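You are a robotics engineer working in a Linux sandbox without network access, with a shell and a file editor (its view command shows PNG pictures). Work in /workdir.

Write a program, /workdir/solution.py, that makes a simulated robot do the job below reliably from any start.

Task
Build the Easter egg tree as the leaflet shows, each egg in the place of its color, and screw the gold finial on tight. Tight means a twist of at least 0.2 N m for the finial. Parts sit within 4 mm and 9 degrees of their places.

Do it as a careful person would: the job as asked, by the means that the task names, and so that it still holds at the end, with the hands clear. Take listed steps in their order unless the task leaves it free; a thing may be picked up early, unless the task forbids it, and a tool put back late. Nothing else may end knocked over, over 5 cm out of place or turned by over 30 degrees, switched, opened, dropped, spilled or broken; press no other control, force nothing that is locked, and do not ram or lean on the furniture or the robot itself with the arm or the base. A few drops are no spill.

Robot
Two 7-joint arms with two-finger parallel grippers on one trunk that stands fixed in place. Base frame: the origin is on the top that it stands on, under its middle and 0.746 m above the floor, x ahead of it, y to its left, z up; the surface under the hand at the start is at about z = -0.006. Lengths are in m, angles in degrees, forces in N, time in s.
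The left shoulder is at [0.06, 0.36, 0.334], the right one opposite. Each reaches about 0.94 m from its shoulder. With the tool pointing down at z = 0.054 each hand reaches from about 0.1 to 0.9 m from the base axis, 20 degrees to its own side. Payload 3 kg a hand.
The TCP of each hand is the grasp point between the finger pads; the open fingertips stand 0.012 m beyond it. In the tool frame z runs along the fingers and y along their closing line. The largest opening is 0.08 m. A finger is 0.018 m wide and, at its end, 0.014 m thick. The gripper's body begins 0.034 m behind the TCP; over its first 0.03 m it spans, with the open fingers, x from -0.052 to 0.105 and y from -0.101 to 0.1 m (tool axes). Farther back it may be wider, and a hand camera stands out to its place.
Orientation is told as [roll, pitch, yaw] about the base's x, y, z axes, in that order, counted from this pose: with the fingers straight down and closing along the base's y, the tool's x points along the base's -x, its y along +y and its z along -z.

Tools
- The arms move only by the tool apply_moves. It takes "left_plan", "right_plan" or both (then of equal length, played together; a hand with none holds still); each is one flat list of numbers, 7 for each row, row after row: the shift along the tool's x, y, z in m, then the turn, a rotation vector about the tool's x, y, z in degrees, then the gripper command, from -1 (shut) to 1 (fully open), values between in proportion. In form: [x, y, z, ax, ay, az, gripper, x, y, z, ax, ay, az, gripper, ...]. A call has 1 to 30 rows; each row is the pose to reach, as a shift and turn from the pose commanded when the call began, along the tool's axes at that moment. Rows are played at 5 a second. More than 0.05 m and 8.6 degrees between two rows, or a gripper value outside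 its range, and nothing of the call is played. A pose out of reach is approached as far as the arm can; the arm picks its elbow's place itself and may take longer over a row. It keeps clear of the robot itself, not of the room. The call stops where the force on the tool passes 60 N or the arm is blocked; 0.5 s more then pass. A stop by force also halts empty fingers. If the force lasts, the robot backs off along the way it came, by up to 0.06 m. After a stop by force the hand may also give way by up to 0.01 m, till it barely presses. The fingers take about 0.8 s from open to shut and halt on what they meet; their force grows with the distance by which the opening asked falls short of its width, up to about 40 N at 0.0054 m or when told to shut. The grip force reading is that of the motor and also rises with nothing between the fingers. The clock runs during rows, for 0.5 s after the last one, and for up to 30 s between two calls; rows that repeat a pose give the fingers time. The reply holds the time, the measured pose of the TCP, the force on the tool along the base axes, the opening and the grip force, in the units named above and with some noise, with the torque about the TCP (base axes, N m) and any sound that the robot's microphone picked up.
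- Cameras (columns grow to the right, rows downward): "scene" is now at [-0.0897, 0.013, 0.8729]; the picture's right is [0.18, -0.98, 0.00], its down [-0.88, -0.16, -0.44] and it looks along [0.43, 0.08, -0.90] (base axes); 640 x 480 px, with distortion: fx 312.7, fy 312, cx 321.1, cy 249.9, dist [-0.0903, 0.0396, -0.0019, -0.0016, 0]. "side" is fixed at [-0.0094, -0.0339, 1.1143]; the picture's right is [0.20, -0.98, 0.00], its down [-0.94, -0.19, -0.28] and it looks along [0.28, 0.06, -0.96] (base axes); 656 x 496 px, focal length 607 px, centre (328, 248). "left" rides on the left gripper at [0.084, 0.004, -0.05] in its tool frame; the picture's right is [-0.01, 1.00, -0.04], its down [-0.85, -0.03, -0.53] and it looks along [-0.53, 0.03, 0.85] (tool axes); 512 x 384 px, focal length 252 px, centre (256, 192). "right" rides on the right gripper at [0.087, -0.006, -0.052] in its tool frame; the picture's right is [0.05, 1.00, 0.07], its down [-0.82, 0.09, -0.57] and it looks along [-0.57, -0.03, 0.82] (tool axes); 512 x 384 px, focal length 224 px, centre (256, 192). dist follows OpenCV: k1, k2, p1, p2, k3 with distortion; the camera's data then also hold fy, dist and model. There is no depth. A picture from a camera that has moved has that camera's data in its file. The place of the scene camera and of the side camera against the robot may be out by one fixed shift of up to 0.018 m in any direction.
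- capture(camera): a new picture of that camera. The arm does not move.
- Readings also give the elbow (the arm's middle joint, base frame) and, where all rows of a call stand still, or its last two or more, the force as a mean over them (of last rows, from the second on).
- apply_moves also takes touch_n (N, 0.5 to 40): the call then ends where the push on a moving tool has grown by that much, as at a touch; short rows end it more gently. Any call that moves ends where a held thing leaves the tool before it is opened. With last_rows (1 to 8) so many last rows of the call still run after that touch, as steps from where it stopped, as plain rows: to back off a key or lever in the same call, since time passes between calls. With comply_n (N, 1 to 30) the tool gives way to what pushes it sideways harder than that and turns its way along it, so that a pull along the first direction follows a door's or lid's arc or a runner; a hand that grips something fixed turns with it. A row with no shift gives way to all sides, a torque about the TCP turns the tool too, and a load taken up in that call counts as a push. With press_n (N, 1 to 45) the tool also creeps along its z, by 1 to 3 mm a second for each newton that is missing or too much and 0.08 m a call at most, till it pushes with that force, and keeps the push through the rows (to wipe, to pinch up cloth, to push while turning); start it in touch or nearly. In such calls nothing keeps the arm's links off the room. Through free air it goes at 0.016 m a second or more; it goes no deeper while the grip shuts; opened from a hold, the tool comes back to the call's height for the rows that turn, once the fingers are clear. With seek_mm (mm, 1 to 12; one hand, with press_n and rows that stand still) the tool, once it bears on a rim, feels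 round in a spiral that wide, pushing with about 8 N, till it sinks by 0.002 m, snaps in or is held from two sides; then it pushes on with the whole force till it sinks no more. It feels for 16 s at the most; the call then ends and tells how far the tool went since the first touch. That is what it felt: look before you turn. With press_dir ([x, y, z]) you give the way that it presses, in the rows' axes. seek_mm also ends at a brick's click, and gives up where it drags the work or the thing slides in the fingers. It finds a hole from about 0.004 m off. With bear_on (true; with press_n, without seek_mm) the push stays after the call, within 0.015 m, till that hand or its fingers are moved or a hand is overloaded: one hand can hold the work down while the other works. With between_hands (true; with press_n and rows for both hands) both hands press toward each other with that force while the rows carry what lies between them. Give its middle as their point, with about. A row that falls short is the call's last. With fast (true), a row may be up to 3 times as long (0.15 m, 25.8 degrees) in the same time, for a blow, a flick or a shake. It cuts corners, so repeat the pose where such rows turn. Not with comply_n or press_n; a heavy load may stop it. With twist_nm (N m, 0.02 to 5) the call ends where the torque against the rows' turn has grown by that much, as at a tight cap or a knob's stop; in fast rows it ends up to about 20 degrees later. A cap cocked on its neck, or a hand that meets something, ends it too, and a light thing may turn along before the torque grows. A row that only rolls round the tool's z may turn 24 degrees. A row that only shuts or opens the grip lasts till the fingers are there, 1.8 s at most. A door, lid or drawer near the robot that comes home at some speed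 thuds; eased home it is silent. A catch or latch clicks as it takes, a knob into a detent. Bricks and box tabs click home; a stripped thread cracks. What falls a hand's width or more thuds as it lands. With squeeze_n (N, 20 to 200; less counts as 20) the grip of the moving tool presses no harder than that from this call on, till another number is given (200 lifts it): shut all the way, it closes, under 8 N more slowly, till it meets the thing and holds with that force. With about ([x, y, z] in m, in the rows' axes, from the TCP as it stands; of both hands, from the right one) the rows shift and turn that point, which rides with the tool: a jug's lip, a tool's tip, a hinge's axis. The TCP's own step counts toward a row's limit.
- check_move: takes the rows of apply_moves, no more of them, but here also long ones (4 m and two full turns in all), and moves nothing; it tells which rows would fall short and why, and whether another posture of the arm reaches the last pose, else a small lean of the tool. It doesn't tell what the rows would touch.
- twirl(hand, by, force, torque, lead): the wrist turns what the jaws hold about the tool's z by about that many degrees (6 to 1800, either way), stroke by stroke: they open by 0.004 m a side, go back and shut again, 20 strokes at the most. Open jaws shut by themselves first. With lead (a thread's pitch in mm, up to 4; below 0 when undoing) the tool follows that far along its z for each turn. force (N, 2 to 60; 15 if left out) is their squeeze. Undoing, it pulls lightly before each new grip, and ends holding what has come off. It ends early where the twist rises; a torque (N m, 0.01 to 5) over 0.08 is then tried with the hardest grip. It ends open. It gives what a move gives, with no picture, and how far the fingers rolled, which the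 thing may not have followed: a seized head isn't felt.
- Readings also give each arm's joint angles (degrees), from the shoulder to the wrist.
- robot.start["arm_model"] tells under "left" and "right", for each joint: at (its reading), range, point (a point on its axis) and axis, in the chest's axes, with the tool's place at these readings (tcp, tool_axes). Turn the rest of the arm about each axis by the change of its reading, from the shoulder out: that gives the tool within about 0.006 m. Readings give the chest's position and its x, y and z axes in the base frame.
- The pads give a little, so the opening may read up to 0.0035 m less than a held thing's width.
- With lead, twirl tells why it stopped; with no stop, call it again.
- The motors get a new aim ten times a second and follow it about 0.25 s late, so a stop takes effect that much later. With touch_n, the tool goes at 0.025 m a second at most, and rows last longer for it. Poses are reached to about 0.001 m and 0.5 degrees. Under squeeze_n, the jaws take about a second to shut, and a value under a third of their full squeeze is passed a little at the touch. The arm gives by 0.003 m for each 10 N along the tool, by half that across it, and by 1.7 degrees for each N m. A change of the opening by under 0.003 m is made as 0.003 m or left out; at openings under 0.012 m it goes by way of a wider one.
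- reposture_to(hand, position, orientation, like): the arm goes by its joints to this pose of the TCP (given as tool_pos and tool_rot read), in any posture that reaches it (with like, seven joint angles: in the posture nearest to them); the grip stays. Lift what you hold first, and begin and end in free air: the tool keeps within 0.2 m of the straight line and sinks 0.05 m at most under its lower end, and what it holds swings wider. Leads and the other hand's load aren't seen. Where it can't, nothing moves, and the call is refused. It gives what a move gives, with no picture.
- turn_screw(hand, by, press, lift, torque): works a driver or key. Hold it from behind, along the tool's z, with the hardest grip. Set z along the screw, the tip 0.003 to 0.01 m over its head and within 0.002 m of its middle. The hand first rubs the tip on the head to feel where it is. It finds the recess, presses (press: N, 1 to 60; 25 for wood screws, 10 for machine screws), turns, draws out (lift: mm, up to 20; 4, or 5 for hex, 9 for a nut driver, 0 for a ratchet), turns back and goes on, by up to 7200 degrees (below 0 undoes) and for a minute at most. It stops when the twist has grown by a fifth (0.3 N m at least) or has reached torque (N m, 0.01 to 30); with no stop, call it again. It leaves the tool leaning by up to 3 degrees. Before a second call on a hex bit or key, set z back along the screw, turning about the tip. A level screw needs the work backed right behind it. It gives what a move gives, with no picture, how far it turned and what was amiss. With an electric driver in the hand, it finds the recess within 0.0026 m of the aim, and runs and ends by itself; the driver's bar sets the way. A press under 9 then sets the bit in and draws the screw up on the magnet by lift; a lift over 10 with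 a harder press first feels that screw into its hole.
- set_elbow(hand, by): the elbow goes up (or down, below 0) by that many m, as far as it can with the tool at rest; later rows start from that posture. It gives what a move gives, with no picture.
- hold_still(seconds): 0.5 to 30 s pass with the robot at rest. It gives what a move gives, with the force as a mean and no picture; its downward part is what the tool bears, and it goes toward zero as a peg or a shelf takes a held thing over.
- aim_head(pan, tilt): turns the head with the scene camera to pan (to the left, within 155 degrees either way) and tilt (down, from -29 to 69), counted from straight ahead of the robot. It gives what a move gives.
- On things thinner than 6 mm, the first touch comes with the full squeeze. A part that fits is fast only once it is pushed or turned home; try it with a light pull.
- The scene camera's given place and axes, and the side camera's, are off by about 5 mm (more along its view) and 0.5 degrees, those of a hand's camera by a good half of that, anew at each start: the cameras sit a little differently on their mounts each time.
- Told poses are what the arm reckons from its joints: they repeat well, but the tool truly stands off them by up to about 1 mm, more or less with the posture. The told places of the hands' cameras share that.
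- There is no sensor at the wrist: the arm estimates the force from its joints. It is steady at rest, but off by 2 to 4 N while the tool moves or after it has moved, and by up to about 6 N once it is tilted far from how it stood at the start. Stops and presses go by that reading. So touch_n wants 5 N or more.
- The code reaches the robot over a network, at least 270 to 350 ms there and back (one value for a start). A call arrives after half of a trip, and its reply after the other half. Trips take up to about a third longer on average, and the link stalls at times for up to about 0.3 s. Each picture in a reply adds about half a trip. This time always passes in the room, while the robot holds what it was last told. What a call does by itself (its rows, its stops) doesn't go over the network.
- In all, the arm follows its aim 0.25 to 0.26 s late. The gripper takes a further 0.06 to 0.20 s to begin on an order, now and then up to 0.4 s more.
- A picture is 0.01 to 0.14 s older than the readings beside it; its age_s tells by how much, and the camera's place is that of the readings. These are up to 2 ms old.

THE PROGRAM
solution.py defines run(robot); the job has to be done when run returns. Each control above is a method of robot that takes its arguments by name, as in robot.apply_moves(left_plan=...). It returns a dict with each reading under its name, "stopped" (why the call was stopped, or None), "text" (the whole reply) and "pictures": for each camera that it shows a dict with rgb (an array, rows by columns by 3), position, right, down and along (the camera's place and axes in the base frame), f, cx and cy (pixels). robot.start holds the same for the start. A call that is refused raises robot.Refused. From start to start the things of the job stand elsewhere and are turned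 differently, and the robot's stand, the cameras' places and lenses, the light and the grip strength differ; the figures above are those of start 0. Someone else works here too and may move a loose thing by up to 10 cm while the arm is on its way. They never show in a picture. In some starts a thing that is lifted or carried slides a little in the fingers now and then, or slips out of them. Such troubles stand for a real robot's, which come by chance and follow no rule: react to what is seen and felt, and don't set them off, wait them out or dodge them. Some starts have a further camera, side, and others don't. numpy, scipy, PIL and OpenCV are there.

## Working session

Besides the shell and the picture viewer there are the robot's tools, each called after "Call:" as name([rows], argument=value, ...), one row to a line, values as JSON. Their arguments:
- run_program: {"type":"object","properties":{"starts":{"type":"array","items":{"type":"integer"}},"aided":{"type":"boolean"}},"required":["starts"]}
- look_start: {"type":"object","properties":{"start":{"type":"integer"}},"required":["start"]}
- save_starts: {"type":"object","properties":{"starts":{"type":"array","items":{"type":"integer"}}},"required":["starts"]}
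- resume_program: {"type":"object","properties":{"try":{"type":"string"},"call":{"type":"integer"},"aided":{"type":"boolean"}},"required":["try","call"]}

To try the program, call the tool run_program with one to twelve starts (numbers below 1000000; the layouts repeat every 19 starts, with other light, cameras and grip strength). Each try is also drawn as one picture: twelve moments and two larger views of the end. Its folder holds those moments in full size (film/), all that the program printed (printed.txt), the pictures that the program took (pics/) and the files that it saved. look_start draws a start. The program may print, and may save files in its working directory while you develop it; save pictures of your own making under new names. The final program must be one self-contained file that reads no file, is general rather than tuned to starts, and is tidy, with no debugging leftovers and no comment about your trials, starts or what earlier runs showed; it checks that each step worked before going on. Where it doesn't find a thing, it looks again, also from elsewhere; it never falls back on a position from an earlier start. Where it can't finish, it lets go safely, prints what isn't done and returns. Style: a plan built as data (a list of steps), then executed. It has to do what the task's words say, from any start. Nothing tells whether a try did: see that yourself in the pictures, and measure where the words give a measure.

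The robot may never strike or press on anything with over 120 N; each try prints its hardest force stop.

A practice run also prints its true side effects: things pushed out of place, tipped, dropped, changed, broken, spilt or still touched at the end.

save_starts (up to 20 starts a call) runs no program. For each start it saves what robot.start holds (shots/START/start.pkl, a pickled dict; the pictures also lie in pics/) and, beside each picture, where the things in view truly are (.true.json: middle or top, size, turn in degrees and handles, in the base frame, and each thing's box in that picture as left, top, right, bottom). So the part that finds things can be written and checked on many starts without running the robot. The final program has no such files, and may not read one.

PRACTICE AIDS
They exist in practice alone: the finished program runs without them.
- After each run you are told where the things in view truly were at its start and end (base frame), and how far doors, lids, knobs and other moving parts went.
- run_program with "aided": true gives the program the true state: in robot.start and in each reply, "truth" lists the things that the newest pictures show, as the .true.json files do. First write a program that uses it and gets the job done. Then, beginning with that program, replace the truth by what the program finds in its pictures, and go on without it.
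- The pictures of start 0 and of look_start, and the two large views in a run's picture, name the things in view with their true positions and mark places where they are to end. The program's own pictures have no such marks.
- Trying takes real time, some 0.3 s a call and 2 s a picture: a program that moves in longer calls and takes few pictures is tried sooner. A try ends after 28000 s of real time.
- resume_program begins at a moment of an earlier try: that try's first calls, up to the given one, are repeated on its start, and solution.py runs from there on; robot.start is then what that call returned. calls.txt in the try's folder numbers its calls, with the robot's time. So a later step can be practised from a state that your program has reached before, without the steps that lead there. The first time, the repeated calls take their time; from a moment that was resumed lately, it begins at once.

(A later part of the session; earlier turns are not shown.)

```bash
cd /workdir && cat src/p7_hands.py
```

```text
# ---------------------------------------------------------------- choosing how to take and to put

@dataclass(eq=False)
class Goal:
    """Where a thing is to be let go, and from how far above it comes down."""
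    pose: Pose
    rise: float
    on_tree: bool = False
    rigid: bool = False  # whether a round thing has to keep its turn about its own axis
    costs: dict = field(default_factory=dict)

    def seats(self, shape, hold):
        """The tool's poses that bring a held shape here."""
        if shape.kind == "branch":
            return [self.pose @ Pose(turn(EZ, yaw)) @ hold.inv for yaw in (0, 180)]
        if self.rigid:
            return [self.pose @ hold.inv]
        yaws = range(0, 360, 15) if self.pose.z[2] > 0.9 else heading(self.pose.z) + np.array([0, 180])
        leans = (0,) if self.on_tree or angle_between(hold.z, -EZ) < 25 else (0, 8, 16)
        return [self.tool(shape, hold, tool_axes(yaw), lean) for yaw in yaws for lean in leans]

    def tool(self, shape, hold, near, lean=20):
        """The tool's pose, turned least from the axes near, that brings a held shape here. On the ground it may lean."""
        if shape.kind == "branch" or self.rigid:
            return min(self.seats(shape, hold), key=Pose(near).angle_to)
        R = swing(near @ hold.z, self.pose.z) @ near
        if self.on_tree:
            return Pose(R, self.pose.p - R @ hold.p)
        R = Pose(R).toward(Pose(near), lean / max(Pose(R).angle_to(Pose(near)), lean, 1)).R
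        return Pose(R, self.pose.p + (shape.depth_below(R @ hold.R) - shape.depth_below(self.pose.R)) * EZ - R @ hold.p)


@dataclass
class Way:
    """Poses for the tool to go through, the last being where the fingers shut or open."""
    arm: Arm
    path: list
    opening: float
    width: float
    onward: list = field(default_factory=list)
    posture: np.ndarray = None


def grips(shape, pose, anyhow):
    """(cost, tool pose, width between the fingers) for each way of gripping a shape; anyhow adds those unfit for mounting it."""
    if shape.kind == "branch":
        return branch_grips(shape, pose, anyhow)
    width, waist = 2 * shape.radius, pose(shape.waist * EZ)
    if pose.z[2] > 0.95:
        found = [(lift / 6, Pose(tool_axes(yaw, tilt), waist + lift * MM * EZ), width)
                 for yaw in range(0, 360, 15) for tilt in range(-30, 61, 10) for lift in (2, 5.5)]
    else:
        found = [((lift + along) / 8, Pose(tool_axes(yaw, tilt), waist + (lift * EZ + along * pose.z) * MM), width)
                 for yaw in (heading(pose.z), heading(-pose.z)) for tilt in range(-35, 61, 5)
                 for lift in (1.5, 3.5, 5.5) for along in (0, 5)]
    return found + (skew_grips(shape, pose) if anyhow else [])


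def branch_grips(shape, pose, anyhow):
    """Grips across a branch's bar or a round end, or from any side on a peg."""
    (radius, _, top), (bar, end, peg) = shape.peg, shape.radius * np.array([1.13, 1.75, 0.37])
    spots = [(out / 0.08, out, bar) for out in np.arange(0.026, radius - 0.02, 0.007)] + [(3 if anyhow else 9, radius, end)]
    leans = [(cost, tool_axes(180, tilt)) for cost, tilt in ((0.4, 0), (0.1, -10), (0.1, -20), (1.2, -30), (1, -40))]
    leans += [(0.5, tool_axes(0, tilt)) for tilt in (40, 50, 60) if anyhow]
    found = [(cost + more + lift / 8, Pose(axes, (out, 0, lift * MM)), width)
             for cost, out, width in spots for more, axes in leans for lift in (2, 5, 8, 10)]
    if anyhow and pose.z[2] > 0:
        found += [(8, Pose(tool_axes(yaw), (radius, 0, top + 13.5 * MM)), peg) for yaw in range(0, 360, 30)]
    up = turn(EX, 0 if pose.z[2] > 0 else 180)
    return [(cost, pose @ Pose(up @ turn(EZ, side)) @ grip, width) for cost, grip, width in found for side in (0, 180)]


def skew_grips(shape, pose):
    """Grips of a round shape from any side, for where there is little room."""
    skin, found = pose(shape.skin), []
    for skew, roll in itertools.product(range(0, 180, 15), (0, -12, 12)):
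        frame = turn(EZ, heading(pose.z) + skew) @ turn(EX, roll)
        across = skin @ frame[:, 1]
        middle = np.mean([skin[np.abs(across - end) < 1.5 * MM].mean(0) for end in (across.min(), across.max())], axis=0)
        askew = min(1, 2 * abs(frame[:, 1] @ pose.z))
        for flip, tilt in itertools.product((0, 180), range(-30, 71, 10)):
            R = frame @ tool_axes(flip, tilt)
            for lift, back in (0.5, 0), (3, 0), (5.5, 0), (2, 6.5):
                cost = abs(roll) / 6 + (1 + 2 * askew) * (1 + lift / 8 + back / 4)
                found.append((cost, Pose(R, middle + (lift * EZ - back * R[:, 2]) * MM), round(np.ptp(across), 3)))
    return found


def crowding(gaps, least, ample):
    """The cost of clearances: none where they are ample, endless below the least."""
    return np.where(gaps < least, np.inf, 2.5 * np.maximum(0, 1 - gaps / ample) ** 2).sum(-1)


class Planner:
    LEAST, AMPLE = np.array([3, 0]) * MM, np.array([22, 8]) * MM  # round the hand's body and round the fingers
    HARD = 8  # the cost from which a way counts as cramped

    def __init__(self, bench, arms, reserved=NO_BALLS):
        self.bench, self.arms, self.reserved = bench, arms, reserved

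    def best_way(self, thing, options, paths, sequel=None):
        """The cheapest Way among (cost, arm, last pose, width) options.

        paths gives the (cost, path, onward poses, load) that lead to a last pose, and sequel the cost of what comes after.
        """
        around = self.bench.obstacles([thing], ground=False) + Obstacles(balls=[self.reserved])
        ground, sifted = self.bench.ground(), []
        spare = 0 if thing.state == "held" else 0.8 * MM
        least = self.LEAST + spare
        for arm, width in {(option[1], option[3]): None for option in options}:
            costs, poses = zip(*[(cost, pose) for cost, whose, pose, wide in options if whose is arm and wide == width])
            R, p = stacked(poses)
            costs = costs + arm.misgivings(R, p)
            under_body = arm.hand.body_gap(R, p, ground) - MM
            for extra, opening in (0, width + 14 * MM), (0.7, width + 6.5 * MM):
                high = np.nonzero(np.minimum(under_body, arm.hand.finger_gap(R, p, ground, opening)) > 0.5 * MM + spare)[0]
                if len(high):
                    tight = crowding(arm.hand_gaps(R[high], p[high], around, opening)[:, :2], least, self.AMPLE)
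                    sifted += [(costs[k] + extra + more, arm, poses[k], opening, width) for k, more in zip(high, tight)]

        def look_ahead(arm, last, _, width):
            return sequel(arm, last, width) if sequel else 0, None

        def judge(arm, last, opening, width):
            for cost, path, onward, load in paths(arm, last):
                gaps = arm.hand_gaps(*stacked(densify(path + onward, 0.012)), around, opening, load)
                if (gaps[:, :2] >= least).all() and gaps[:, 2].min() >= min(gaps[-1, 2], 0) - MM:
                    found = arm.posture_for(path + onward, around + ground)
                    there = arm.hand_gaps(*stacked([last]), around, opening)[0]
                    cost += np.subtract(*crowding(np.array([gaps.min(0), there])[:, :2], least, self.AMPLE))
                    return found and (cost + found[0], Way(arm, path, opening, width, onward, found[1]))
            return None

        return cheapest(sifted, look_ahead, judge)

    def to_take(self, thing, goal=None, pose=None, arms=None, yaw=0.0):
        """(cost, Way) for taking a thing so that it can be put at the goal, or be turned by yaw where it is; or None."""
        pose = pose or thing.pose

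        def paths(arm, grip):
            load = placed(grip.inv @ pose, thing.shape.balls) if thing.state != "built" else NO_BALLS
            for cost, lift, away in (0, 14, -grip.z), (0.2, 14, EZ), (1, 2, unit(-grip.z * (1, 1, 0.02))):
                path = [grip.shifted(lift * MM * EZ + 0.055 * away), grip.shifted(lift * MM * EZ), grip]
                yield cost, path, [tool.turned_about(pose.p, turn(EZ, yaw)) for tool in path[::-1] if yaw], load

        def cost_to_put(arm, grip, width, exact=False):
            hold = grip.inv @ pose
            along = hold.inv.p[0 if thing.kind == "branch" else 2]
            key = arm.side, round(abs(along) / 0.004), *np.round(20 * (hold.R.ravel() if goal.rigid else hold.z))
            if exact or key not in goal.costs:
                goal.costs[key] = (self.to_put(arm, thing, hold, width, goal) or (np.inf,))[0]
            return goal.costs[key]

        ways = grips(thing.shape, pose, anyhow=not (goal and goal.on_tree))
        if goal and not goal.rigid:
            ways = [way for way in ways if abs(way[1].y @ pose.z) < 0.24]
        if not ways:
            return None
        tools, itself = stacked([way[1] for way in ways]), Obstacles(balls=[placed(pose, thing.shape.balls)])
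        options = [(cost + 0.3 * arm.parked, arm, grip, width) for arm in arms or self.arms
                   for (cost, grip, width), gap in zip(ways, arm.hand.body_gap(*tools, itself)) if gap > 3 * MM]
        while True:
            found = self.best_way(thing, options, paths, goal and cost_to_put)
            if not (found and goal) or np.isfinite(cost_to_put(found[1].arm, found[1].path[-1], found[1].width, exact=True)):
                return found

    def to_put(self, arm, thing, hold, width, goal):
        """(cost, Way) for putting a held thing at the goal, or None."""
        def paths(arm, seat):
            above = seat.shifted(goal.rise * EZ)
            for cost, away in (0, -seat.z), (0.5, EZ):
                looks = [above.shifted(0.05 * away + aside * seat.y) for aside in ((0.022, -0.018) if goal.on_tree else (0,))]
                yield cost, [*looks, above, seat], [seat.shifted(0.06 * away)], NO_BALLS

        options = []
        for seat in goal.seats(thing.shape, hold):
            tilt = np.degrees(np.arctan2(seat.x[2], -seat.z[2]))
            liked, allowed = {"egg": (30, 75), "bead": (0, 36), "finial": (0, 3), "branch": (-15, 40)}[thing.kind]
            if not goal.on_tree or abs(tilt - liked) < allowed:
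                lean = angle_between(seat.R @ hold.z, goal.pose.z)
                options.append((abs(tilt - liked) / 25 if goal.on_tree else abs(tilt) / 60 + lean / 10, arm, seat, width))
        return self.best_way(thing, options, paths)

    def free_spots(self, thing, count=8, shunned=NO_BALLS):
        """Places on the mat or the table with room round them, the best first."""
        bench = self.bench
        points = lattice(bench.mat, (-0.28, -0.44), (0.15, 0.44), 0.015).reshape(-1, 3)
        points[:, 2] = bench.floor(points)
        around = bench.obstacles([thing], ground=False) + Obstacles(balls=[swollen(fixed_parts(self.arms), 0.08), shunned])
        flat = np.ptp(bench.floor(points[:, None] + 0.03 * circle(8)), axis=1) == 0
        points = points[flat & (around.gap(points + 0.008 * EZ) > 0.022) & (length(points - bench.stand.pose.p) > 0.2)]
        off_mat = 1.5 if thing.kind == "bead" else 0.3  # a bead hardly shows on the bare table
        cost = (length(points - thing.pose.p) + 2 * np.abs(points[:, 1]) + off_mat * (points[:, 2] < bench.mat.p[2])
                - 30 * np.minimum(around.gap(points + 0.05 * EZ), 0.08))
        points, chosen = points[np.argsort(cost)], []
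        while len(points) and len(chosen) < count:
            chosen.append(points[0])
            points = points[length(points - points[0]) > 0.07]
        return chosen

    def has_room(self, thing, pose):
        balls = placed(pose, thing.shape.balls)
        around, under = (obstacles.gap(balls[:, :3]) - balls[:, 3]
                         for obstacles in (self.bench.obstacles([thing], ground=False), self.bench.ground()))
        return around.min() > 3 * MM and under.min() > -3 * MM

    def to_set_aside(self, thing, goal, shunned):
        """A Way to take a thing and a Goal on free ground, from where it is easier to bring to the goal; or None."""
        def standing_up():
            for spot, yaw in itertools.product(spots, (90, 0, 45, 135) if thing.kind == "branch" else (0,)):
                standing = resting(thing.shape, spot, turn(EZ, yaw))
                if self.has_room(thing, standing.pose) and self.to_take(thing, goal, standing.pose):
                    if found := self.to_take(thing, standing):
                        yield *found, standing

        def as_it_lies():
            for spot, yaw in itertools.product(spots[:4], range(0, 360, 60)):
                lying = resting(thing.shape, spot, turn(EZ, yaw) @ thing.pose.R, rigid=True)
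                later = self.to_take(thing, resting(thing.shape, spot, np.eye(3)), lying.pose)
                if later and later[0] < self.HARD and (found := self.to_take(thing, lying)):
                    yield found[0] + 2, found[1], lying

        spots = self.free_spots(thing, shunned=shunned)
        choices = list(itertools.islice(standing_up(), 1))
        if not thing.upright and not (choices and choices[0][0] < self.HARD):
            choices += itertools.islice(as_it_lies(), 1)
        return min(choices, key=lambda choice: choice[0])[1:] if choices else None


def resting(shape, spot, R, rigid=False):
    return Goal(Pose(R, spot + shape.depth_below(R) * EZ), 14 * MM, rigid=rigid)


# ---------------------------------------------------------------- taking and putting

class Handler:
    """Moves one thing at a time, and knows how to get the hand clear at any moment."""

    SQUEEZE = {"branch": 40, "bead": 30, "egg": 30, "finial": 30}
    NUDGES = np.vstack([np.zeros((2, 3)), 1.3 * MM * circle(5), 2.4 * MM * circle(7)])

    def __init__(self, eyes, planner):
        self.eyes, self.finder, self.planner = eyes, eyes.finder, planner
        self.arm = self.way = self.thing = self.hold = self.width = self.lay = None
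        self.way_out = []

    def follow(self, arm, thing, path):
        """Looks at the thing that is to be taken, and carries the path over to where it is seen."""
        before, picture = thing.pose, self.eyes.capture(arm)
        self.finder.check_neighbours(thing, picture)
        if not self.finder.look_again(thing, picture) or length(thing.pose.p - before.p) > 7 * MM:
            raise Trouble(f"the {thing.name} is not where it was")
        if self.eyes.bench.having("lost"):
            raise Trouble("something nearby is not where it was")
        axis = 0 if thing.kind == "branch" else 2
        yaw = heading(thing.pose.R[:, axis]) - heading(before.R[:, axis]) if abs(before.R[2, axis]) < 0.9 else 0
        return [pose.turned_about(before.p, turn(EZ, yaw)).shifted(thing.pose.p - before.p) for pose in path]

    def take(self, thing, way):
        self.arm = arm = way.arm
        self.way = way
        arm.open_to(way.opening)
        arm.travel(way.posture)
        path = self.follow(arm, thing, way.path)
        for k in 1, 2:
            self.way_out = path[:k][::-1]
            if arm.feel(path[k], touch=8) and length(arm.tool.p - path[2].p) > 2 * MM:
                thing.state = "lost"
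                raise Trouble(f"the hand met something on its way to the {thing.name}")
        path = self.follow(arm, thing, path)
        arm.trim(path[2])
        arm.shut(self.SQUEEZE[thing.kind])
        if not -5 * MM < arm.width - way.width < 2.5 * MM:
            thing.state = "lost"
            arm.open_to(way.opening)
            raise Trouble(f"the fingers did not close on the {thing.name}")
        hold = arm.tool.inv @ thing.pose
        if hold.angle_to(squared(thing.shape, hold)) < 11:
            hold = squared(thing.shape, hold)
        self.thing, self.width, self.lay, thing.state = thing, way.width, thing.pose, "held"
        self.set_hold(hold)
        self.withdraw()

    def set_hold(self, hold):
        self.hold, self.arm.load = hold, placed(hold, self.thing.shape.balls)

    def withdraw(self):
        poses, self.way_out = self.way_out, []
        if poses:
            self.arm.move(*poses, step=0.014)

    def look_past_load(self):
        """A picture, after measuring in it how the held thing sits now."""
        arm, thing = self.arm, self.thing
        picture = self.eyes.capture(arm)
        thing.pose = arm.tool @ self.hold
        if not self.finder.in_hand(thing, picture, arm.tool):
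            print(f"The {thing.name} is hard to make out in the hand.")
        self.set_hold(arm.tool.inv @ thing.pose)
        return picture

    def approach(self, goal, sight):
        """Brings the held thing near the goal, which sight corrects from the pictures. Gives the Way and the true seat."""
        arm, thing = self.arm, self.thing
        for _ in range(4):
            found = self.planner.to_put(arm, thing, self.hold, self.width, goal)
            if not found:
                break
            self.way = way = found[1]
            arm.travel(way.posture)
            pictures = []
            for k, pose in enumerate(way.path[:-2]):
                if k:
                    arm.move(pose)
                pictures.append(self.look_past_load())
            if sight:
                goal.pose = sight(pictures)
            seat = goal.tool(thing.shape, self.hold, way.path[-1].R)
            if seat.angle_to(way.path[-1]) < 4 and length(seat.p - way.path[-1].p) < 4 * MM:
                return way, seat
        raise Trouble(f"the {thing.name} cannot be put down as it sits in the hand")

    def lower(self, goal, sight=None, slack=3 * MM, tries=1):
        """Lowers the held thing till it bears, at most slack above the goal. Gives the Way."""
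        arm = self.arm
        for nudge in self.NUDGES[:tries]:
            way, seat = self.approach(goal, sight)
            above = seat.shifted(nudge + goal.rise * EZ)
            self.way_out = [above, way.path[-3]]
            arm.move(above.shifted(5 * MM * EZ), above, step=0.014)
            arm.trim(above)
            heights = [goal.rise - 18 * MM, 0] if self.thing.kind == "branch" and goal.on_tree else [0]
            if all(self.sinks(goal, seat, height, slack) for height in heights):
                return way
            self.withdraw()
        raise Trouble(f"the {self.thing.name} does not go down to its place")

    def sinks(self, goal, seat, height, slack):
        """Feels down to a height over the seat; tells whether the hand got there and the thing went along."""
        arm, thing, before = self.arm, self.thing, self.hold
        depth = arm.tool.p[2] - seat.p[2] - height + 2 * MM
        touch, step = 8 if thing.kind == "branch" else 6, 0.005 if goal.rise > 0.03 else 0.002
        arm.feel(arm.aim.shifted(-depth * EZ), touch, step)
        thing.pose = arm.tool @ before
        if arm.tool.p[2] - seat.p[2] - height > slack:
            return False
        if goal.on_tree:
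            self.look_past_load()
        return (arm.tool.R @ (self.hold.p - before.p))[2] < slack + MM and angle_between(self.hold.z, before.z) < 12

    def let_go(self, way, state):
        arm, thing = self.arm, self.thing
        self.thing, self.way, thing.state, arm.load = None, None, state, NO_BALLS
        self.way_out = [arm.aim.shifted(way.onward[0].p - way.path[-1].p)]
        arm.open_to(way.opening)
        self.withdraw()

    def put_down(self, goal):
        """Sets the held thing on the ground, and sees how it has come to rest."""
        thing = self.thing
        self.let_go(self.lower(goal, slack=6 * MM), "lost")
        picture = self.eyes.capture(self.arm)
        found = self.finder.recognise(thing.shape, goal.pose(thing.shape.waist * EZ), [picture], thing.colour) \
            if thing.kind != "branch" else self.finder.fit(thing, [picture], leeway(3, 3))
        if found.support > 0.5:
            thing.pose, thing.state = found.pose, "loose"
        self.eyes.search()

    def set_aside(self, thing, goal=None):
        """Moves a thing to where it is easier to take, or else one of the things that hem it in."""
        room = 0.12 + thing.shape.reach
        near = [other for other in self.eyes.bench.having("loose")
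                if other is not thing and other.kind != "branch" and length(other.pose.p - thing.pose.p) < room]
        near.sort(key=lambda other: length(other.pose.p - thing.pose.p))
        for moved, later, shunned in [(thing, goal, NO_BALLS), *((other, None, [(*thing.pose.p, room)]) for other in near)]:
            found = self.planner.to_take(moved) and self.planner.to_set_aside(moved, later, shunned)
            if found:
                self.take(moved, found[0])
                return self.put_down(found[1])
            if thing.doubt():
                break
        raise Trouble(f"the {thing.name} cannot be taken as it seems to lie")

    def fetch(self, things, goal):
        """Takes whichever of these things is easiest to bring to the goal, moving it first if need be."""
        for _ in range(6):
            loose = [thing for thing in things if thing.state == "loose"]
            ways = [(*found, thing) for thing in loose if (found := self.planner.to_take(thing, goal))]
            if ways:
                _, way, thing = min(ways, key=lambda entry: entry[0])
                return self.take(thing, way)
            if not loose:
                for thing in set(things) & set(self.eyes.bench.having("gone")):
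                    thing.state = "lost"
                raise Trouble("the part for it is not to be found")
            self.set_aside(min(loose, key=lambda thing: (self.planner.to_take(thing) or (99,))[0] - 2 * thing.upright), goal)
        raise Trouble("the part does not come to stand so that it can be taken")

    def blame(self):
        """Notes the way on which the trouble arose, so that another one is preferred next time."""
        if self.way:
            self.way.arm.failures.append(self.way.path[-1])
        self.way = None

    def get_clear(self):
        """Backs the hand out from wherever it is, and sets down what it still holds."""
        thing = self.thing
        try:
            self.withdraw()
            if thing and len(self.arm.load):
                self.put_down(self.nearest_rest())
        finally:
            if self.thing and not len(self.arm.load):
                self.thing, thing.state, thing.pose = None, "lost", self.arm.tool @ self.hold

    def nearest_rest(self):
        """A Goal on free ground for the held thing: standing, or else as it lay, or else as it hangs under the hand."""
        thing, spots = self.thing, self.planner.free_spots(self.thing, 14)
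        options = [(rank / 3, resting(thing.shape, spot, np.eye(3))) for rank, spot in enumerate(spots)]
        options += [(cost + rank / 3, resting(thing.shape, spot, turn(EZ, yaw) @ R, rigid=True))
                    for cost, R in ((3, self.lay.R), (12, DOWN @ self.hold.R))
                    for rank, spot in enumerate(spots) for yaw in range(0, 360, 45)]

        def judge(goal):
            found = self.planner.has_room(thing, goal.pose) and self.planner.to_put(self.arm, thing, self.hold, self.width, goal)
            return found and (found[0], goal)

        best = cheapest(options, judge, near_enough=2.5)
        if not best:
            raise Trouble(f"there is no room to set the {thing.name} down")
        return best[1]

    def give_up(self):
        """Lowers what the hand still holds, just where it is, till it bears; and lets go."""
        if self.thing:
            arm, above = self.arm, self.arm.aim
            arm.feel(above.shifted((self.eyes.bench.floor(above.p) - above.p[2]) * EZ))
            self.let_go(Way(arm, [arm.aim], self.width + 14 * MM, self.width, [above]), "lost")


class Screwing:
    """Turns a finial that the hand holds on its stud, stroke by stroke.

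    The hand bears down as it turns, so that the mat holds the stand. The other hand stands by round a branch, and grips it
    only once the stack is clamped: a loose branch would be turned on the post by that.
    """

    LEAD = 1.25 * MM / 360
    FREE, TIGHT, HARDEST = 0.15, 0.3, 0.75  # N m; tight is more than is asked, since the readings are rough
    FEWEST, MOST = 2.5 * 360, 8 * 360  # degrees after which a well started thread comes tight
    PULL, PULLS = 16, 10  # degrees of a slow stroke, and how many of them draw the stack together
    GIVE = 8 * MM  # of the arm, under a push of about 20 N

    def __init__(self, arm, centre):
        self.arm, self.centre, self.height, self.width = arm, centre, arm.tool.p[2], arm.width
        self.turned = 0.0

    def poise(self, lower=0.0):
        """Aims the hand upright at the finial, or so much lower."""
        arm = self.arm
        sunk = np.clip(self.turned * self.LEAD, 0, 7 * MM)
        poised = Pose(swing(arm.aim.z, -EZ) @ arm.aim.R, (*self.centre[:2], self.height - sunk - lower))
        if length(poised.p - arm.aim.p) > 0.3 * MM or poised.angle_to(arm.aim) > 0.3:
            arm.play(densify([arm.aim, poised], 4 * MM)[1:])

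    def grip_again(self, sense, room):
        """Shuts the fingers, after rolling them back if the wrist has less room than that."""
        arm = self.arm
        if length(arm.tool.p - arm.aim.p) > 1.2 * MM:
            arm.aim = arm.tool
            self.poise()
        if arm.roll_room(sense) < room:
            arm.roll(self.centre, -sense * arm.roll_room(-sense))
        arm.shut(200)
        if abs(arm.width - self.width) > 3 * MM:
            raise Trouble("the finial has left the stud")

    def stroke(self, degrees, **options):
        self.turned += self.arm.roll(self.centre, degrees, degrees * self.LEAD, **options)

    def release(self):
        """Opens the fingers and ends the push. Gives the twist that the fingers bore."""
        bearing = self.arm.twist()
        self.arm.open_to(self.width + 12 * MM)
        idle = self.arm.twist()
        self.poise()
        return bearing - idle

    def pull(self):
        """A short slow stroke, no harder than is good for the thread. Gives its twist, read at rest; the fingers end open."""
        idle = self.arm.twist()
        for _ in range(4):
            if self.arm.twist() - idle < self.HARDEST:
                self.stroke(self.PULL / 4)
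        return self.release()

    def tighten(self, slack):
        """Tells whether the finial has run down its thread and come tight. The other hand stands by at the opening slack."""
        helper, twists = self.arm.other, [0.0]
        while len(twists) < 45 and self.turned < self.MOST:
            free = twists[-1] <= self.FREE
            if free and not helper.grip:
                helper.open_to(slack)
            elif min(twists[-2:]) > self.FREE and helper.grip:
                helper.shut(30)
            if len(twists) > 1:
                self.grip_again(1, 120 if free else self.PULL)
                self.poise(self.GIVE)
            if free:
                self.stroke(self.arm.roll_room(1), twist_nm=self.TIGHT)
            twists.append(self.pull())
            twist = np.median(twists[-3:])
            drawn = np.sum(np.array(twists[-self.PULLS - 2:]) > self.FREE)
            firm = twist > self.TIGHT or min(twists[-6:]) > 0.8 * self.TIGHT
            if drawn >= self.PULLS and firm or drawn >= self.PULLS / 2 and twist > 0.9 * self.HARDEST:
                print(f"The finial takes {twist:.2f} N m after {self.turned / 360:.1f} turns.")
                return self.turned > self.FEWEST
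        return False

    def undo(self):
        """Turns the finial off its thread again. The fingers end shut on it."""
        self.turned = min(self.turned, 6 * 360)
        while self.turned > -90:
            self.release()
            self.grip_again(-1, 120)
            self.stroke(-self.arm.roll_room(-1))
```

```bash
cd /workdir && cat src/p1_arm.py
```

```text
# ---------------------------------------------------------------- obstacles

def chain(a, b, radius, spacing=None):
    """Balls (x, y, z, radius) strung from a to b."""
    a, b = np.asarray(a, float), np.asarray(b, float)
    count = int(np.ceil(length(b - a) / (spacing or radius))) + 1
    return np.c_[np.linspace(a, b, count), np.full(count, radius)]


def placed(pose, balls):
    return np.c_[pose(balls[:, :3]), balls[:, 3]]


def swollen(balls, by):
    return balls + (0, 0, 0, by)


class Box:
    SIGNS = np.array(list(itertools.product((-1, 1), repeat=3)))

    def __init__(self, low, high, pose=None):
        pose = (pose or Pose()) @ Pose(p=np.add(low, high) / 2)
        half = np.abs(np.subtract(high, low)) / 2
        self.corners = pose(self.SIGNS * half)
        self.slabs = np.column_stack([pose.R.T, pose.p @ pose.R, half])


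def box_gap(boxes, points):
    """Distance of each point from the nearest of the boxes."""
    slabs = np.vstack([np.zeros((0, 5))] + [box.slabs for box in boxes])
    flat = points.reshape(-1, 3)
    over = (np.abs(slabs[:, :3] @ flat.T - slabs[:, 3:4]) - slabs[:, 4:]).reshape(len(boxes), 3, len(flat))
    gaps = np.sqrt((np.maximum(over, 0) ** 2).sum(1)) + np.minimum(over.max(1), 0)
    return gaps.min(0, initial=1).reshape(points.shape[:-1])


NO_BALLS = np.zeros((0, 4))


class Obstacles:
    def __init__(self, boxes=(), balls=()):
        self.boxes = list(boxes)
        self.balls = np.vstack([NO_BALLS, *balls])

    def __add__(self, other):
        return Obstacles(self.boxes + other.boxes, [self.balls, other.balls])

    def near(self, points, reach):
        flat = points.reshape(-1, 3)
        span = reach + self.balls[:, 3:]
        return self.balls[((self.balls[:, :3] > flat.min(0) - span) & (self.balls[:, :3] < flat.max(0) + span)).all(1)]

    def gap(self, points, reach=0.15):
        """Distance of each point from the nearest obstacle."""
        gap, balls = box_gap(self.boxes, points), self.near(points, reach)
        if len(balls):
            apart = cdist(balls[:, :3], points.reshape(-1, 3))
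            apart -= balls[:, 3:]
            gap = np.minimum(gap, apart.min(0).reshape(gap.shape))
        return gap


# ---------------------------------------------------------------- the robot's shape

def about(axis, angles):
    """Rotations about the y (1) or z (2) axis, one for each angle."""
    i, j = (2, 0) if axis == 1 else (0, 1)
    R = np.zeros((len(angles), 3, 3))
    R[:, axis, axis] = 1
    R[:, i, i] = R[:, j, j] = np.cos(angles)
    R[:, j, i] = np.sin(angles)
    R[:, i, j] = -R[:, j, i]
    return R


class Linkage:
    """One arm's kinematics and bulk. The left arm is the right one's mirror image."""

    CAPSULES = (  # link, one end, other end, radius; in the axes of the link
        (0, (0, -0.075, 0), (0, 0.075, 0), 0.058),
        (1, (0, 0, 0.05), (0, 0, 0.27), 0.062),
        (2, (0, -0.056, 0), (0, 0.056, 0), 0.058),
        (2, (-0.05, -0.03, 0.04), (-0.0825, 0, 0.17), 0.06),
        (3, (0, 0.04, -0.2), (0, 0.085, -0.12), 0.042),
        (3, (0, 0.088, -0.09), (0, 0.085, -0.04), 0.046),
        (3, (0, 0, 0), (0, 0.08, 0), 0.053),
        (4, (-0.088, 0, -0.038), (-0.088, 0, 0.07), 0.048),
    )
    SHOULDER_BALLS, WRIST_BALLS = 6, 7

    def __init__(self, start, side):
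        model = start["arm_model"][side]
        points = np.array(model["point"])
        self.mirror = np.diag([1.0, 1.0 if side == "right" else -1.0, 1.0])
        self.low, self.high = np.radians(model["range"]).T
        self.shoulder = points[0] + start["chest position"]
        self.upper = length(points[2] - points[1])
        self.crank = length(points[3] - points[2])
        self.fore = np.sqrt(length(points[4] - points[3]) ** 2 - self.crank ** 2)
        reach = np.array(model["tcp"]) - points[4]
        along = abs(reach @ unit(model["axis"][6]))
        self.wrist_to_tool = np.array([-np.sqrt(reach @ reach - along ** 2), 0, along])
        self.bulk = [(link, chain(a, b, radius, 0.045)) for link, a, b, radius in self.CAPSULES]
        self.radii = np.concatenate([balls[:, 3] for _, balls in self.bulk])
        self.owners = np.concatenate([np.full(len(balls), link) for link, balls in self.bulk])
        foot = self.shoulder * [1, 1, 0]
        self.column = np.vstack([chain(foot, self.shoulder, 0.062, 0.03), chain(foot, foot + 0.06 * EZ, 0.076, 0.03),
                                 chain(foot + [-0.04, 0, 0.03], foot + [-0.08, 0, 0.03], 0.095)])

    def links(self, q):
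        """Axes and origins of the links and the tool, for the right arm and from its shoulder."""
        q = np.atleast_2d(q)
        zero = np.zeros((len(q), 3))
        first = about(2, q[:, 0])
        upper = first @ about(1, q[:, 1]) @ about(2, q[:, 2])
        elbow = upper @ [self.crank, 0, self.upper]
        lower = upper @ about(1, q[:, 3])
        wrist = elbow + lower @ [-self.crank, 0, self.fore]
        fore = lower @ about(2, q[:, 4])
        last = fore @ about(1, q[:, 5])
        return [(first, zero), (upper, zero), (lower, elbow), (fore, wrist), (last, wrist),
                (last @ about(2, q[:, 6]), wrist + last @ self.wrist_to_tool)]

    def tools(self, q):
        R, p = self.links(q)[-1]
        return self.mirror @ R @ self.mirror, p @ self.mirror + self.shoulder

    def tool(self, q):
        R, p = self.tools(q)
        return Pose(R[0], p[0])

    def centres(self, q):
        links = self.links(q)
        found = [links[k][1][:, None] + balls[:, :3] @ links[k][0].transpose(0, 2, 1) for k, balls in self.bulk]
        return np.concatenate(found, 1) @ self.mirror + self.shoulder

    def fold_gap(self, centres):
        """Room between the shoulder and the forearm."""
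        shoulder, forearm = self.owners == 0, self.owners >= 3
        apart = length(centres[:, shoulder, None] - centres[:, None, forearm])
        return (apart - self.radii[shoulder, None] - self.radii[forearm]).min((1, 2))

    def slack(self, q):
        """Degrees left to the nearest joint limit."""
        return np.degrees(np.minimum(q - self.low, self.high - q).min(-1))

    def solutions(self, pose):
        """All postures that reach a pose, sampled along the last joint."""
        q7 = np.tile(np.arange(self.low[6], self.high[6], np.radians(0.75)), 2)
        last = self.mirror @ pose.R @ self.mirror @ about(2, -q7)
        wrist = (pose.p - self.shoulder) @ self.mirror - last @ self.wrist_to_tool
        a, b = np.hypot(self.upper, self.crank), np.hypot(self.fore, self.crank)
        with np.errstate(invalid="ignore", divide="ignore"):
            q4 = np.arccos(((wrist ** 2).sum(1) - a * a - b * b) / (2 * a * b))
            q4 += np.arctan2(self.crank, self.upper) + np.arctan2(self.crank, self.fore)
            u = -(about(1, -q4) @ [self.crank, 0, self.upper] + [-self.crank, 0, self.fore])
            v = -np.einsum("nji,nj->ni", last, wrist)
            spread = np.arccos(u[:, 2] / np.hypot(v[:, 0], v[:, 2])) * np.repeat([1, -1], len(q7) // 2)
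        q6 = wrap(np.arctan2(-v[:, 0], v[:, 2]) + spread, 2 * np.pi)
        q5 = np.arctan2(0, u[:, 0]) - np.arctan2(v[:, 1], v[:, 0] * np.cos(q6) + v[:, 2] * np.sin(q6))
        upper = last @ about(1, -q6) @ about(2, -q5) @ about(1, -q4)
        found = []
        for sign in (1, -1):
            q1 = np.arctan2(sign * upper[:, 1, 2], sign * upper[:, 0, 2])
            q2 = sign * np.arccos(np.clip(upper[:, 2, 2], -1, 1))
            q3 = np.arctan2(sign * upper[:, 2, 1], -sign * upper[:, 2, 0])
            found.append(np.stack([q1, q2, q3, q4, wrap(q5, 2 * np.pi), q6, q7], 1))
        q = np.vstack(found)
        q = q[np.isfinite(q).all(1)]
        return q[self.slack(q) > 1.5]

    def follow(self, q, pose):
        """The postures that least joint motion leads to from each q, and whether they get there."""
        R, p = self.mirror @ pose.R @ self.mirror, (pose.p - self.shoulder) @ self.mirror
        for _ in range(4):
            first, upper, lower, fore, last, tool = self.links(q)
            error = np.c_[p - tool[1], 0.5 * np.cross(tool[0], R[None], axis=1).sum(2)]
            axes = np.stack([first[0][..., 2], first[0][..., 1], upper[0][..., 2], lower[0][..., 1],
                             fore[0][..., 2], fore[0][..., 1], last[0][..., 2]], 1)
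            pivots = np.stack([first[1]] * 3 + [lower[1], fore[1], fore[1], tool[1]], 1)
            JT = np.concatenate([np.cross(axes, tool[1][:, None] - pivots), axes], 2)
            q = q + (JT @ np.linalg.solve(JT.transpose(0, 2, 1) @ JT + 1e-5 * np.eye(6), error[..., None]))[..., 0]
        return q, np.abs(error).max(1) < 1e-3


class Hand:
    """The gripper with its camera, as boxes in the tool's axes."""

    def __init__(self, camera, side):
        root, cube = np.array([0.022, 0, -0.088]), camera([0, 0, -0.014])
        grip_side = 1 if side == "right" else -1
        self.body = [
            Box((-0.022, -0.103, -0.1), (0.022, 0.103, -0.034)),
            Box((-0.053, -0.019, -0.082), (-0.02, 0.019, -0.044)),
            Box((-0.033, -0.085, -0.115), (0.033, 0.085, -0.072)),
            Box((-0.026, 0, -0.15), (0.026, 0.1 * grip_side, -0.1)),
            Box((-0.016, -0.016, -0.03), (0.016, 0.016, 0.001), camera),
            Box((-0.007, -0.007, 0), (0.007, 0.007, length(cube - root)), Pose(swing(EZ, cube - root), root)),
        ]
        self.balls = np.vstack([chain((0, -0.08, -0.065), (0, 0.08, -0.065), 0.045), chain((-0.035, 0, -0.062), cube, 0.028),
                                chain((0, -0.04, -0.01), (0, 0.04, -0.01), 0.03)])

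    @staticmethod
    @functools.cache
    def fingers(opening):
        shapes = ((0.009, 0, 0.0145, -0.007, 0.012), (0.009, 0.003, 0.02, -0.017, -0.007),
                  (0.0105, 0.009, 0.028, -0.034, -0.017))
        return [Box((-wide, sign * (opening / 2 + inner), back), (wide, sign * (opening / 2 + outer), front))
                for wide, inner, outer, back, front in shapes for sign in (-1, 1)]

    @staticmethod
    def gap(boxes, R, p, obstacles, reach):
        """Clearance of these boxes at each of the tool's poses."""
        corners = np.vstack([box.corners for box in boxes])
        gap = box_gap(obstacles.boxes, p[:, None] + corners @ R.transpose(0, 2, 1)).min(1)
        balls = obstacles.near(p, reach)
        offsets = balls[:, :3] - p[:, None]
        pose, ball = np.nonzero(length(offsets) - balls[:, 3] < reach)
        if len(pose):
            local = np.einsum("nj,nji->ni", offsets[pose, ball], R[pose])
            np.minimum.at(gap, pose, box_gap(boxes, local) - balls[ball, 3])
        return gap

    def body_gap(self, R, p, obstacles):
        return self.gap(self.body, R, p, obstacles, 0.21)

    def finger_gap(self, R, p, obstacles, opening):
        return self.gap(self.fingers(opening), R, p, obstacles, 0.12)


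def stacked(poses):
    return np.array([pose.R for pose in poses]), np.array([pose.p for pose in poses])


def densify(poses, step=0.02, degrees=8.0):
    dense = [poses[0]]
    for a, b in zip(poses, poses[1:]):
        count = max(1, int(np.ceil(max(length(b.p - a.p) / step, a.angle_to(b) / degrees))))
        dense += [a.toward(b, k / count) for k in range(1, count + 1)]
    return dense


# ---------------------------------------------------------------- one arm in motion

FULL_OPENING = 0.08
TRUNK = np.vstack([chain((0, 0, -0.01), (0, 0, 0.03), 0.054, 0.01), chain((-0.01, 0, 0.05), (-0.01, 0, 0.3), 0.05, 0.02),
                   chain((-0.02, 0, 0.3), (-0.12, 0, 0.9), 0.06, 0.04)])


class Arm:
    """Plans one arm's ways clear of the room, and plays them."""

    def __init__(self, robot, side):
        self.robot, self.side, self.sign = robot, side, 1 if side == "left" else -1
        self.linkage = Linkage(robot.start, side)
        self.told_mount = told_tool(robot.start, side).inv @ told_camera(robot.start["pictures"][side])
        self.mount = self.told_mount
        self.hand = Hand(self.mount, side)
        self.other = None
        self.surroundings = Obstacles
        self.load = NO_BALLS
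        self.rest = np.radians([-8 if side == "left" else 6, -30, 0, 148, 0, 62, 0])
        self.parked = self.staying = False
        self.trail, self.failures = [], []
        self.read(robot.start)
        self.aim = self.tool
        self.grip = self.bite = self.width

    # -- readings

    def read(self, reply):
        self.reply = reply
        self.tool = told_tool(reply, self.side)
        self.q = np.radians(reply[self.side + "_joint angles"])
        self.width = reply[self.side + "_grip_width"]

    def ask(self, control, **arguments):
        """Calls a control and takes in its readings. After a stop, both tools aim at where they are."""
        reply = getattr(self.robot, control)(**arguments)
        for arm in self, self.other:
            arm.read(reply)
            if reply["stopped"]:
                arm.aim = arm.tool

    def bulk(self):
        """Balls round the arm where it is to be while the other one works."""
        q = self.q if self.staying else self.rest
        return np.vstack([np.c_[self.linkage.centres(q)[0], self.linkage.radii], self.linkage.column,
                          placed(self.linkage.tool(q), np.vstack([self.hand.balls, self.load]))])

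    # -- planning

    def robot_obstacles(self):
        return Obstacles(balls=[TRUNK, swollen(self.other.bulk(), 0.02)])

    def arm_gap(self, q, obstacles):
        centres, radii = self.linkage.centres(q), self.linkage.radii
        first, last = Linkage.SHOULDER_BALLS, -Linkage.WRIST_BALLS
        gap = ((obstacles + self.robot_obstacles()).gap(centres[:, first:]) - radii[first:]).min(1)
        own = Obstacles(balls=[swollen(self.linkage.column, 0.02)]).gap(centres[:, last:]) - radii[last:]
        return np.minimum.reduce([gap, own.min(1), self.linkage.fold_gap(centres)])

    def hand_gaps(self, R, p, obstacles, opening, load=NO_BALLS):
        """Clearances of the hand's body, its fingers and its load at each pose, less what the robot keeps from itself."""
        robot = np.vstack([self.other.bulk(), self.linkage.column])
        wide, close = (obstacles + Obstacles(balls=[swollen(TRUNK, margin - 0.014), swollen(robot, margin)])
                       for margin in (0.028, 0.014))
        carried = np.ones(len(p))
        if len(load):
            carried = (close.gap(p[:, None] + load[:, :3] @ R.transpose(0, 2, 1), 0.06) - load[:, 3]).min(1)
        return np.c_[self.hand.body_gap(R, p, wide), self.hand.finger_gap(R, p, close, opening), carried]

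    def misgivings(self, R, p):
        """The cost of poses like those at which this arm has already met trouble."""
        count = np.zeros(len(p))
        for pose in self.failures:
            count += (length(p - pose.p) < 0.012) & ((R * pose.R).sum((1, 2)) > 1 + 2 * np.cos(np.radians(22)))
        return np.where(count > 1, np.inf, 2.5 * count)

    def awkwardness(self, q):
        degrees = np.degrees(q)
        cramped = np.maximum(0, 1 - self.linkage.slack(q) / 12) + np.maximum(0, degrees[:, 5] - 125) / 8
        twisted = (degrees[:, 2] / 90) ** 2 + (degrees[:, 4] / 140) ** 2 + ((degrees[:, 0] - 25) / 150) ** 2
        return 2 * cramped + twisted + 0.1 * np.abs(q - self.q).max(1)

    def postures(self, pose, count=8):
        """A varied handful of the least awkward postures for a pose."""
        q = self.linkage.solutions(pose)
        q = q[np.argsort(self.awkwardness(q))]
        chosen = []
        while len(q) and len(chosen) < count:
            chosen.append(q[0])
            q = q[np.abs(q - q[0]).max(1) > np.radians(20)]
        return np.array(chosen).reshape(-1, 7)

    def posture_for(self, poses, obstacles):
        """(cost, posture at the first pose) from which the arm can go through all poses, or None."""
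        first = self.postures(poses[0])
        if not len(first):
            return None
        q, fine, trail = first, np.ones(len(first), bool), [first]
        for pose in densify(poses, 0.05, 15)[1:]:
            q, arrived = self.linkage.follow(q, pose)
            fine &= arrived & (self.linkage.slack(q) > 1.5)
            trail.append(q)
        if not fine.any():
            return None
        trail = np.array(trail)[:, fine]
        gap = self.arm_gap(trail.reshape(-1, 7), obstacles).reshape(len(trail), -1).min(0)
        cost = self.awkwardness(trail.reshape(-1, 7)).reshape(len(trail), -1).max(0) + np.maximum(0, 0.05 - gap) * 40
        lurch = np.degrees(np.abs(np.diff(trail, axis=0)).max((0, 2), initial=0))
        cost += np.maximum(0, lurch / 18 - 1)
        cost[(gap < 0.012) | (lurch > 50)] = np.inf
        best = np.argmin(cost)
        return (cost[best], trail[0, best]) if np.isfinite(cost[best]) else None

    def gaps(self, q, obstacles):
        """Clearances of the arm, the hand's body, the fingers and the load, in each posture."""
        hand = self.hand_gaps(*self.linkage.tools(q), obstacles, self.width, self.load)
        return np.c_[self.arm_gap(q, obstacles), hand]

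    # -- moving

    def travel(self, goal):
        """Goes to a posture through free air; the other arm makes room first."""
        if not self.other.staying:
            self.other.park()
        self.parked = False
        for q in Route(self, goal, self.surroundings()).find():
            self.trail = self.trail[-8:] + [q]
            self.sweep_to(q)

    def park(self):
        if not self.parked:
            stayed, self.other.staying = self.other.staying, True
            try:
                self.travel(self.rest)
            finally:
                self.other.staying = stayed
            self.parked = True

    def sweep_to(self, goal, depth=0):
        """One straight move of the joints, halved where the robot would refuse it or correct the tool's way or lean."""
        axes, places = self.linkage.tools(np.linspace(self.q, goal, 15))
        strays = length(places - np.linspace(places[0], places[-1], 15)).max() > 0.13
        dips = places[:, 2].min() < places[[0, -1], 2].min() - 0.03
        sways = length(axes[:, 2] - unit(np.linspace(axes[0, 2], axes[-1, 2], 15))).max() > (0.05 if len(self.load) else 0.12)
        if depth >= 3 or not (strays or dips or sways):
            pose = self.linkage.tool(goal)
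            angles = Rotation.from_matrix(pose.R @ DOWN).as_euler("xyz", degrees=True)
            try:
                self.ask("reposture_to", hand=self.side, position=pose.p.tolist(), orientation=angles.tolist(),
                         like=np.degrees(goal).tolist())
                return self.arrive(pose)
            except self.robot.Refused:
                if depth >= 3:
                    return self.move(*map(Pose, axes[2::2], places[2::2]))
        for part in ((self.q + goal) / 2, goal):
            self.sweep_to(part, depth + 1)

    def arrive(self, pose):
        self.check_load()
        if self.reply["stopped"] or length(self.tool.p - pose.p) > 4 * MM or self.tool.angle_to(pose) > 2:
            self.aim = self.tool
            raise Trouble(f"the {self.side} arm did not arrive: {self.reply['stopped'] or 'it fell short'}")
        self.aim = pose

    def play(self, poses, **options):
        """Plays one row for each pose; tells whether the call was stopped or fell short."""
        command = float(np.clip(2 * self.grip / FULL_OPENING - 1, -1, 1))
        for k in range(0, len(poses), 30):
            steps = [self.aim.inv @ pose for pose in poses[k:k + 30]]
            rows = np.array([[*step.p, *np.degrees(rotvec(step.R)), command] for step in steps]).round(7)
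            rows[:, 5] = np.unwrap(rows[:, 5], period=360)
            try:
                self.ask("apply_moves", **{self.side + "_plan": rows.ravel().tolist()}, **options)
            except self.robot.Refused as refusal:
                raise Trouble(f"the {self.side} arm would not move: {refusal}") from None
            halted = self.reply["stopped"] or rows[:, :6].any() and "out of reach" in self.reply["text"]
            self.aim = self.tool if halted else poses[k:k + 30][-1]
            self.check_load()
            if halted:
                return True
        return False

    def check_load(self):
        if len(self.load) and "left the tool" in self.reply["text"]:
            self.width = self.robot.hold_still(seconds=1)[self.side + "_grip_width"]
        if len(self.load) and self.width < self.bite / 3:
            self.load, self.aim = NO_BALLS, self.tool
            raise Trouble(f"the part has left the {self.side} hand")

    def move(self, *poses, step=0.03):
        """Straight moves of the tool through free air."""
        self.play(densify([self.aim, *poses], step)[1:])
        self.arrive(poses[-1])

    def trim(self, pose):
        """Makes up for what the tool is still short of a pose, unless something is in its way."""
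        for _ in range(2):
            if length(pose.p - self.tool.p) > 0.35 * MM or self.tool.angle_to(pose) > 0.6:
                self.play([self.aim @ self.tool.inv @ pose])
            if length(self.reply[self.side + "_contact_force"]) > 9:
                self.play([self.tool])
                return

    def feel(self, goal, touch=6.0, step=0.005):
        """A slow straight move that ends at a touch; tells whether it did. A touch counts when it repeats."""
        for attempt in range(5):
            before = self.tool.p
            if not self.play(densify([self.aim, goal], step, 3)[1:], touch_n=touch):
                return False
            if attempt and length(self.tool.p - before) < 1.2 * MM:
                break
        return True

    def open_to(self, width):
        self.grip = width
        self.play([self.aim])

    def shut(self, squeeze):
        self.grip = 0.0
        self.play([self.aim], squeeze_n=squeeze)
        self.bite = self.width

    def roll_room(self, sense):
        """By how many degrees the wrist can still roll clockwise (1) or back (-1)."""
        limit = self.linkage.high[6] if sense != self.sign else self.linkage.low[6]
        return max(np.degrees(abs(limit - self.q[6])) - 35, 1)

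    def roll(self, centre, degrees, advance=0.0, **options):
        """Rolls the tool about its own direction through a centre; gives the degrees that it has rolled."""
        start, before = self.aim, self.q[6]
        shares = np.linspace(0, 1, int(np.ceil(abs(degrees) / 20)) + 1)[1:]
        poses = [start.turned_about(centre, turn(start.z, share * degrees)).shifted(share * advance * start.z)
                 for share in shares]
        return -self.sign * np.degrees(self.q[6] - before) if self.play(poses, **options) else degrees

    def twist(self):
        """The torque against a clockwise roll."""
        return -self.tool.z @ self.reply[self.side + "_wrist_torque"]


def fixed_parts(arms):
    return np.vstack([TRUNK] + [arm.linkage.column for arm in arms])


class Route:
    """Finds postures to pass through, by straight moves of the joints, from an arm's present posture to a goal."""

    WANTED = np.array([0.03, 0.022, 0.022, 0.018])  # clearances of the arm, the hand's body, the fingers and the load
    CHECKS = np.array([28, 28, 24, 24, 10, 12, 7])  # for each radian of each joint

    def __init__(self, arm, goal, obstacles):
        self.arm, self.linkage, self.obstacles, self.ends = arm, arm.linkage, obstacles, np.array([arm.q, goal])
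        self.at_ends, self.caution = arm.gaps(self.ends, obstacles) - 2 * MM, 1.0

    def find(self):
        for self.caution in 1.0, 0.4, 0.15:
            postures = [self.ends[1]] if self.passable(*self.ends) else self.by_stopovers() or self.by_groping()
            if postures:
                return postures
        raise Trouble(f"no clear way for the {self.arm.side} arm")

    def clear(self, q):
        """Which postures have room enough; less will do near ends that are tight themselves."""
        away = np.abs(q[:, None] - self.ends).max(2)
        needed = np.minimum(self.caution * self.WANTED, (self.at_ends + self.caution * 0.03 * away[..., None]).min(1))
        return (self.arm.gaps(q, self.obstacles) >= needed).all(1)

    def line(self, a, b):
        return np.linspace(a, b, int(np.abs(b - a) @ self.CHECKS) + 3)

    def passable(self, a, b):
        q = self.line(a, b)
        return self.clear(q[2::5]).all() and self.clear(q).all()

    def stopovers(self):
        """Postures that the arm has come by, and others above and between the ends."""
        found = list(self.arm.trail)
        for q in np.linspace(*self.ends, 5):
            pose = self.linkage.tool(q)
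            for shift in ((0, 0, 0.05), (0, 0, 0.12), (-0.07, 0, 0.05), (0.06, 0, 0.1), (-0.09, 0, -0.04),
                          (0, 0, 0.29 - pose.p[2]), -0.08 * pose.z):
                options = self.linkage.solutions(pose.shifted(shift))
                if len(options):
                    found.append(options[np.argmin(length(options - q))])
            found += [np.r_[np.radians([swung, -25, 0, 143, 0, 62]), q[6]] for swung in (10, 40)]
        return np.array(found)

    def by_stopovers(self):
        extra = self.stopovers()
        nodes = np.vstack([self.ends, extra[self.clear(extra)]])
        places, proven = self.linkage.tools(nodes)[1], set()
        cost = np.abs(nodes[:, None] - nodes).max(2) + 3 * length(places[:, None] - places) + 0.3
        for _ in range(150):
            _, before = dijkstra(cost, indices=0, return_predecessors=True)
            if before[1] < 0:
                break
            path = [1]
            while path[0]:
                path.insert(0, int(before[path[0]]))
            for edge in zip(path, path[1:]):
                if edge not in proven and not self.passable(nodes[edge[0]], nodes[edge[1]]):
                    cost[edge] = cost[edge[::-1]] = 0
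                    break
                proven.add(edge)
            else:
                return list(nodes[path[1:]])
        return None

    def by_groping(self):
        """Grows trails of clear moves from both ends till two of them meet."""
        low = np.maximum(self.ends.min(0) - 0.8, self.linkage.low + 0.05)
        high = np.minimum(self.ends.max(0) + 0.8, self.linkage.high - 0.05)
        trails = [[[end]] for end in self.ends]
        for k, target in enumerate(np.random.default_rng(0).uniform(low, high, (2500, 7))):
            if self.grow(trails[k % 2], target, 14) and self.grow(trails[1 - k % 2], trails[k % 2][-1][-1], None):
                out, back = trails[0][-1], trails[1][-1]
                if np.allclose(out[-1], back[-1]):
                    return self.shortened(out + back[-2::-1])
        return None

    def grow(self, trails, target, steps):
        """Extends the nearest trail toward a target; tells whether it got anywhere."""
        trail = trails[np.argmin(np.abs([trail[-1] for trail in trails] - target) @ self.CHECKS)]
        q = self.line(trail[-1], target)[1:steps]
        free = np.cumprod(self.clear(q)).sum()
        if free:
            trails.append(trail + [q[free - 1]])
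        return free > 0

    def shortened(self, trail):
        postures = []
        while len(trail) > 1:
            trail = trail[next(k for k in range(len(trail) - 1, 0, -1) if k == 1 or self.passable(trail[0], trail[k])):]
            postures.append(trail[0])
        return postures
```

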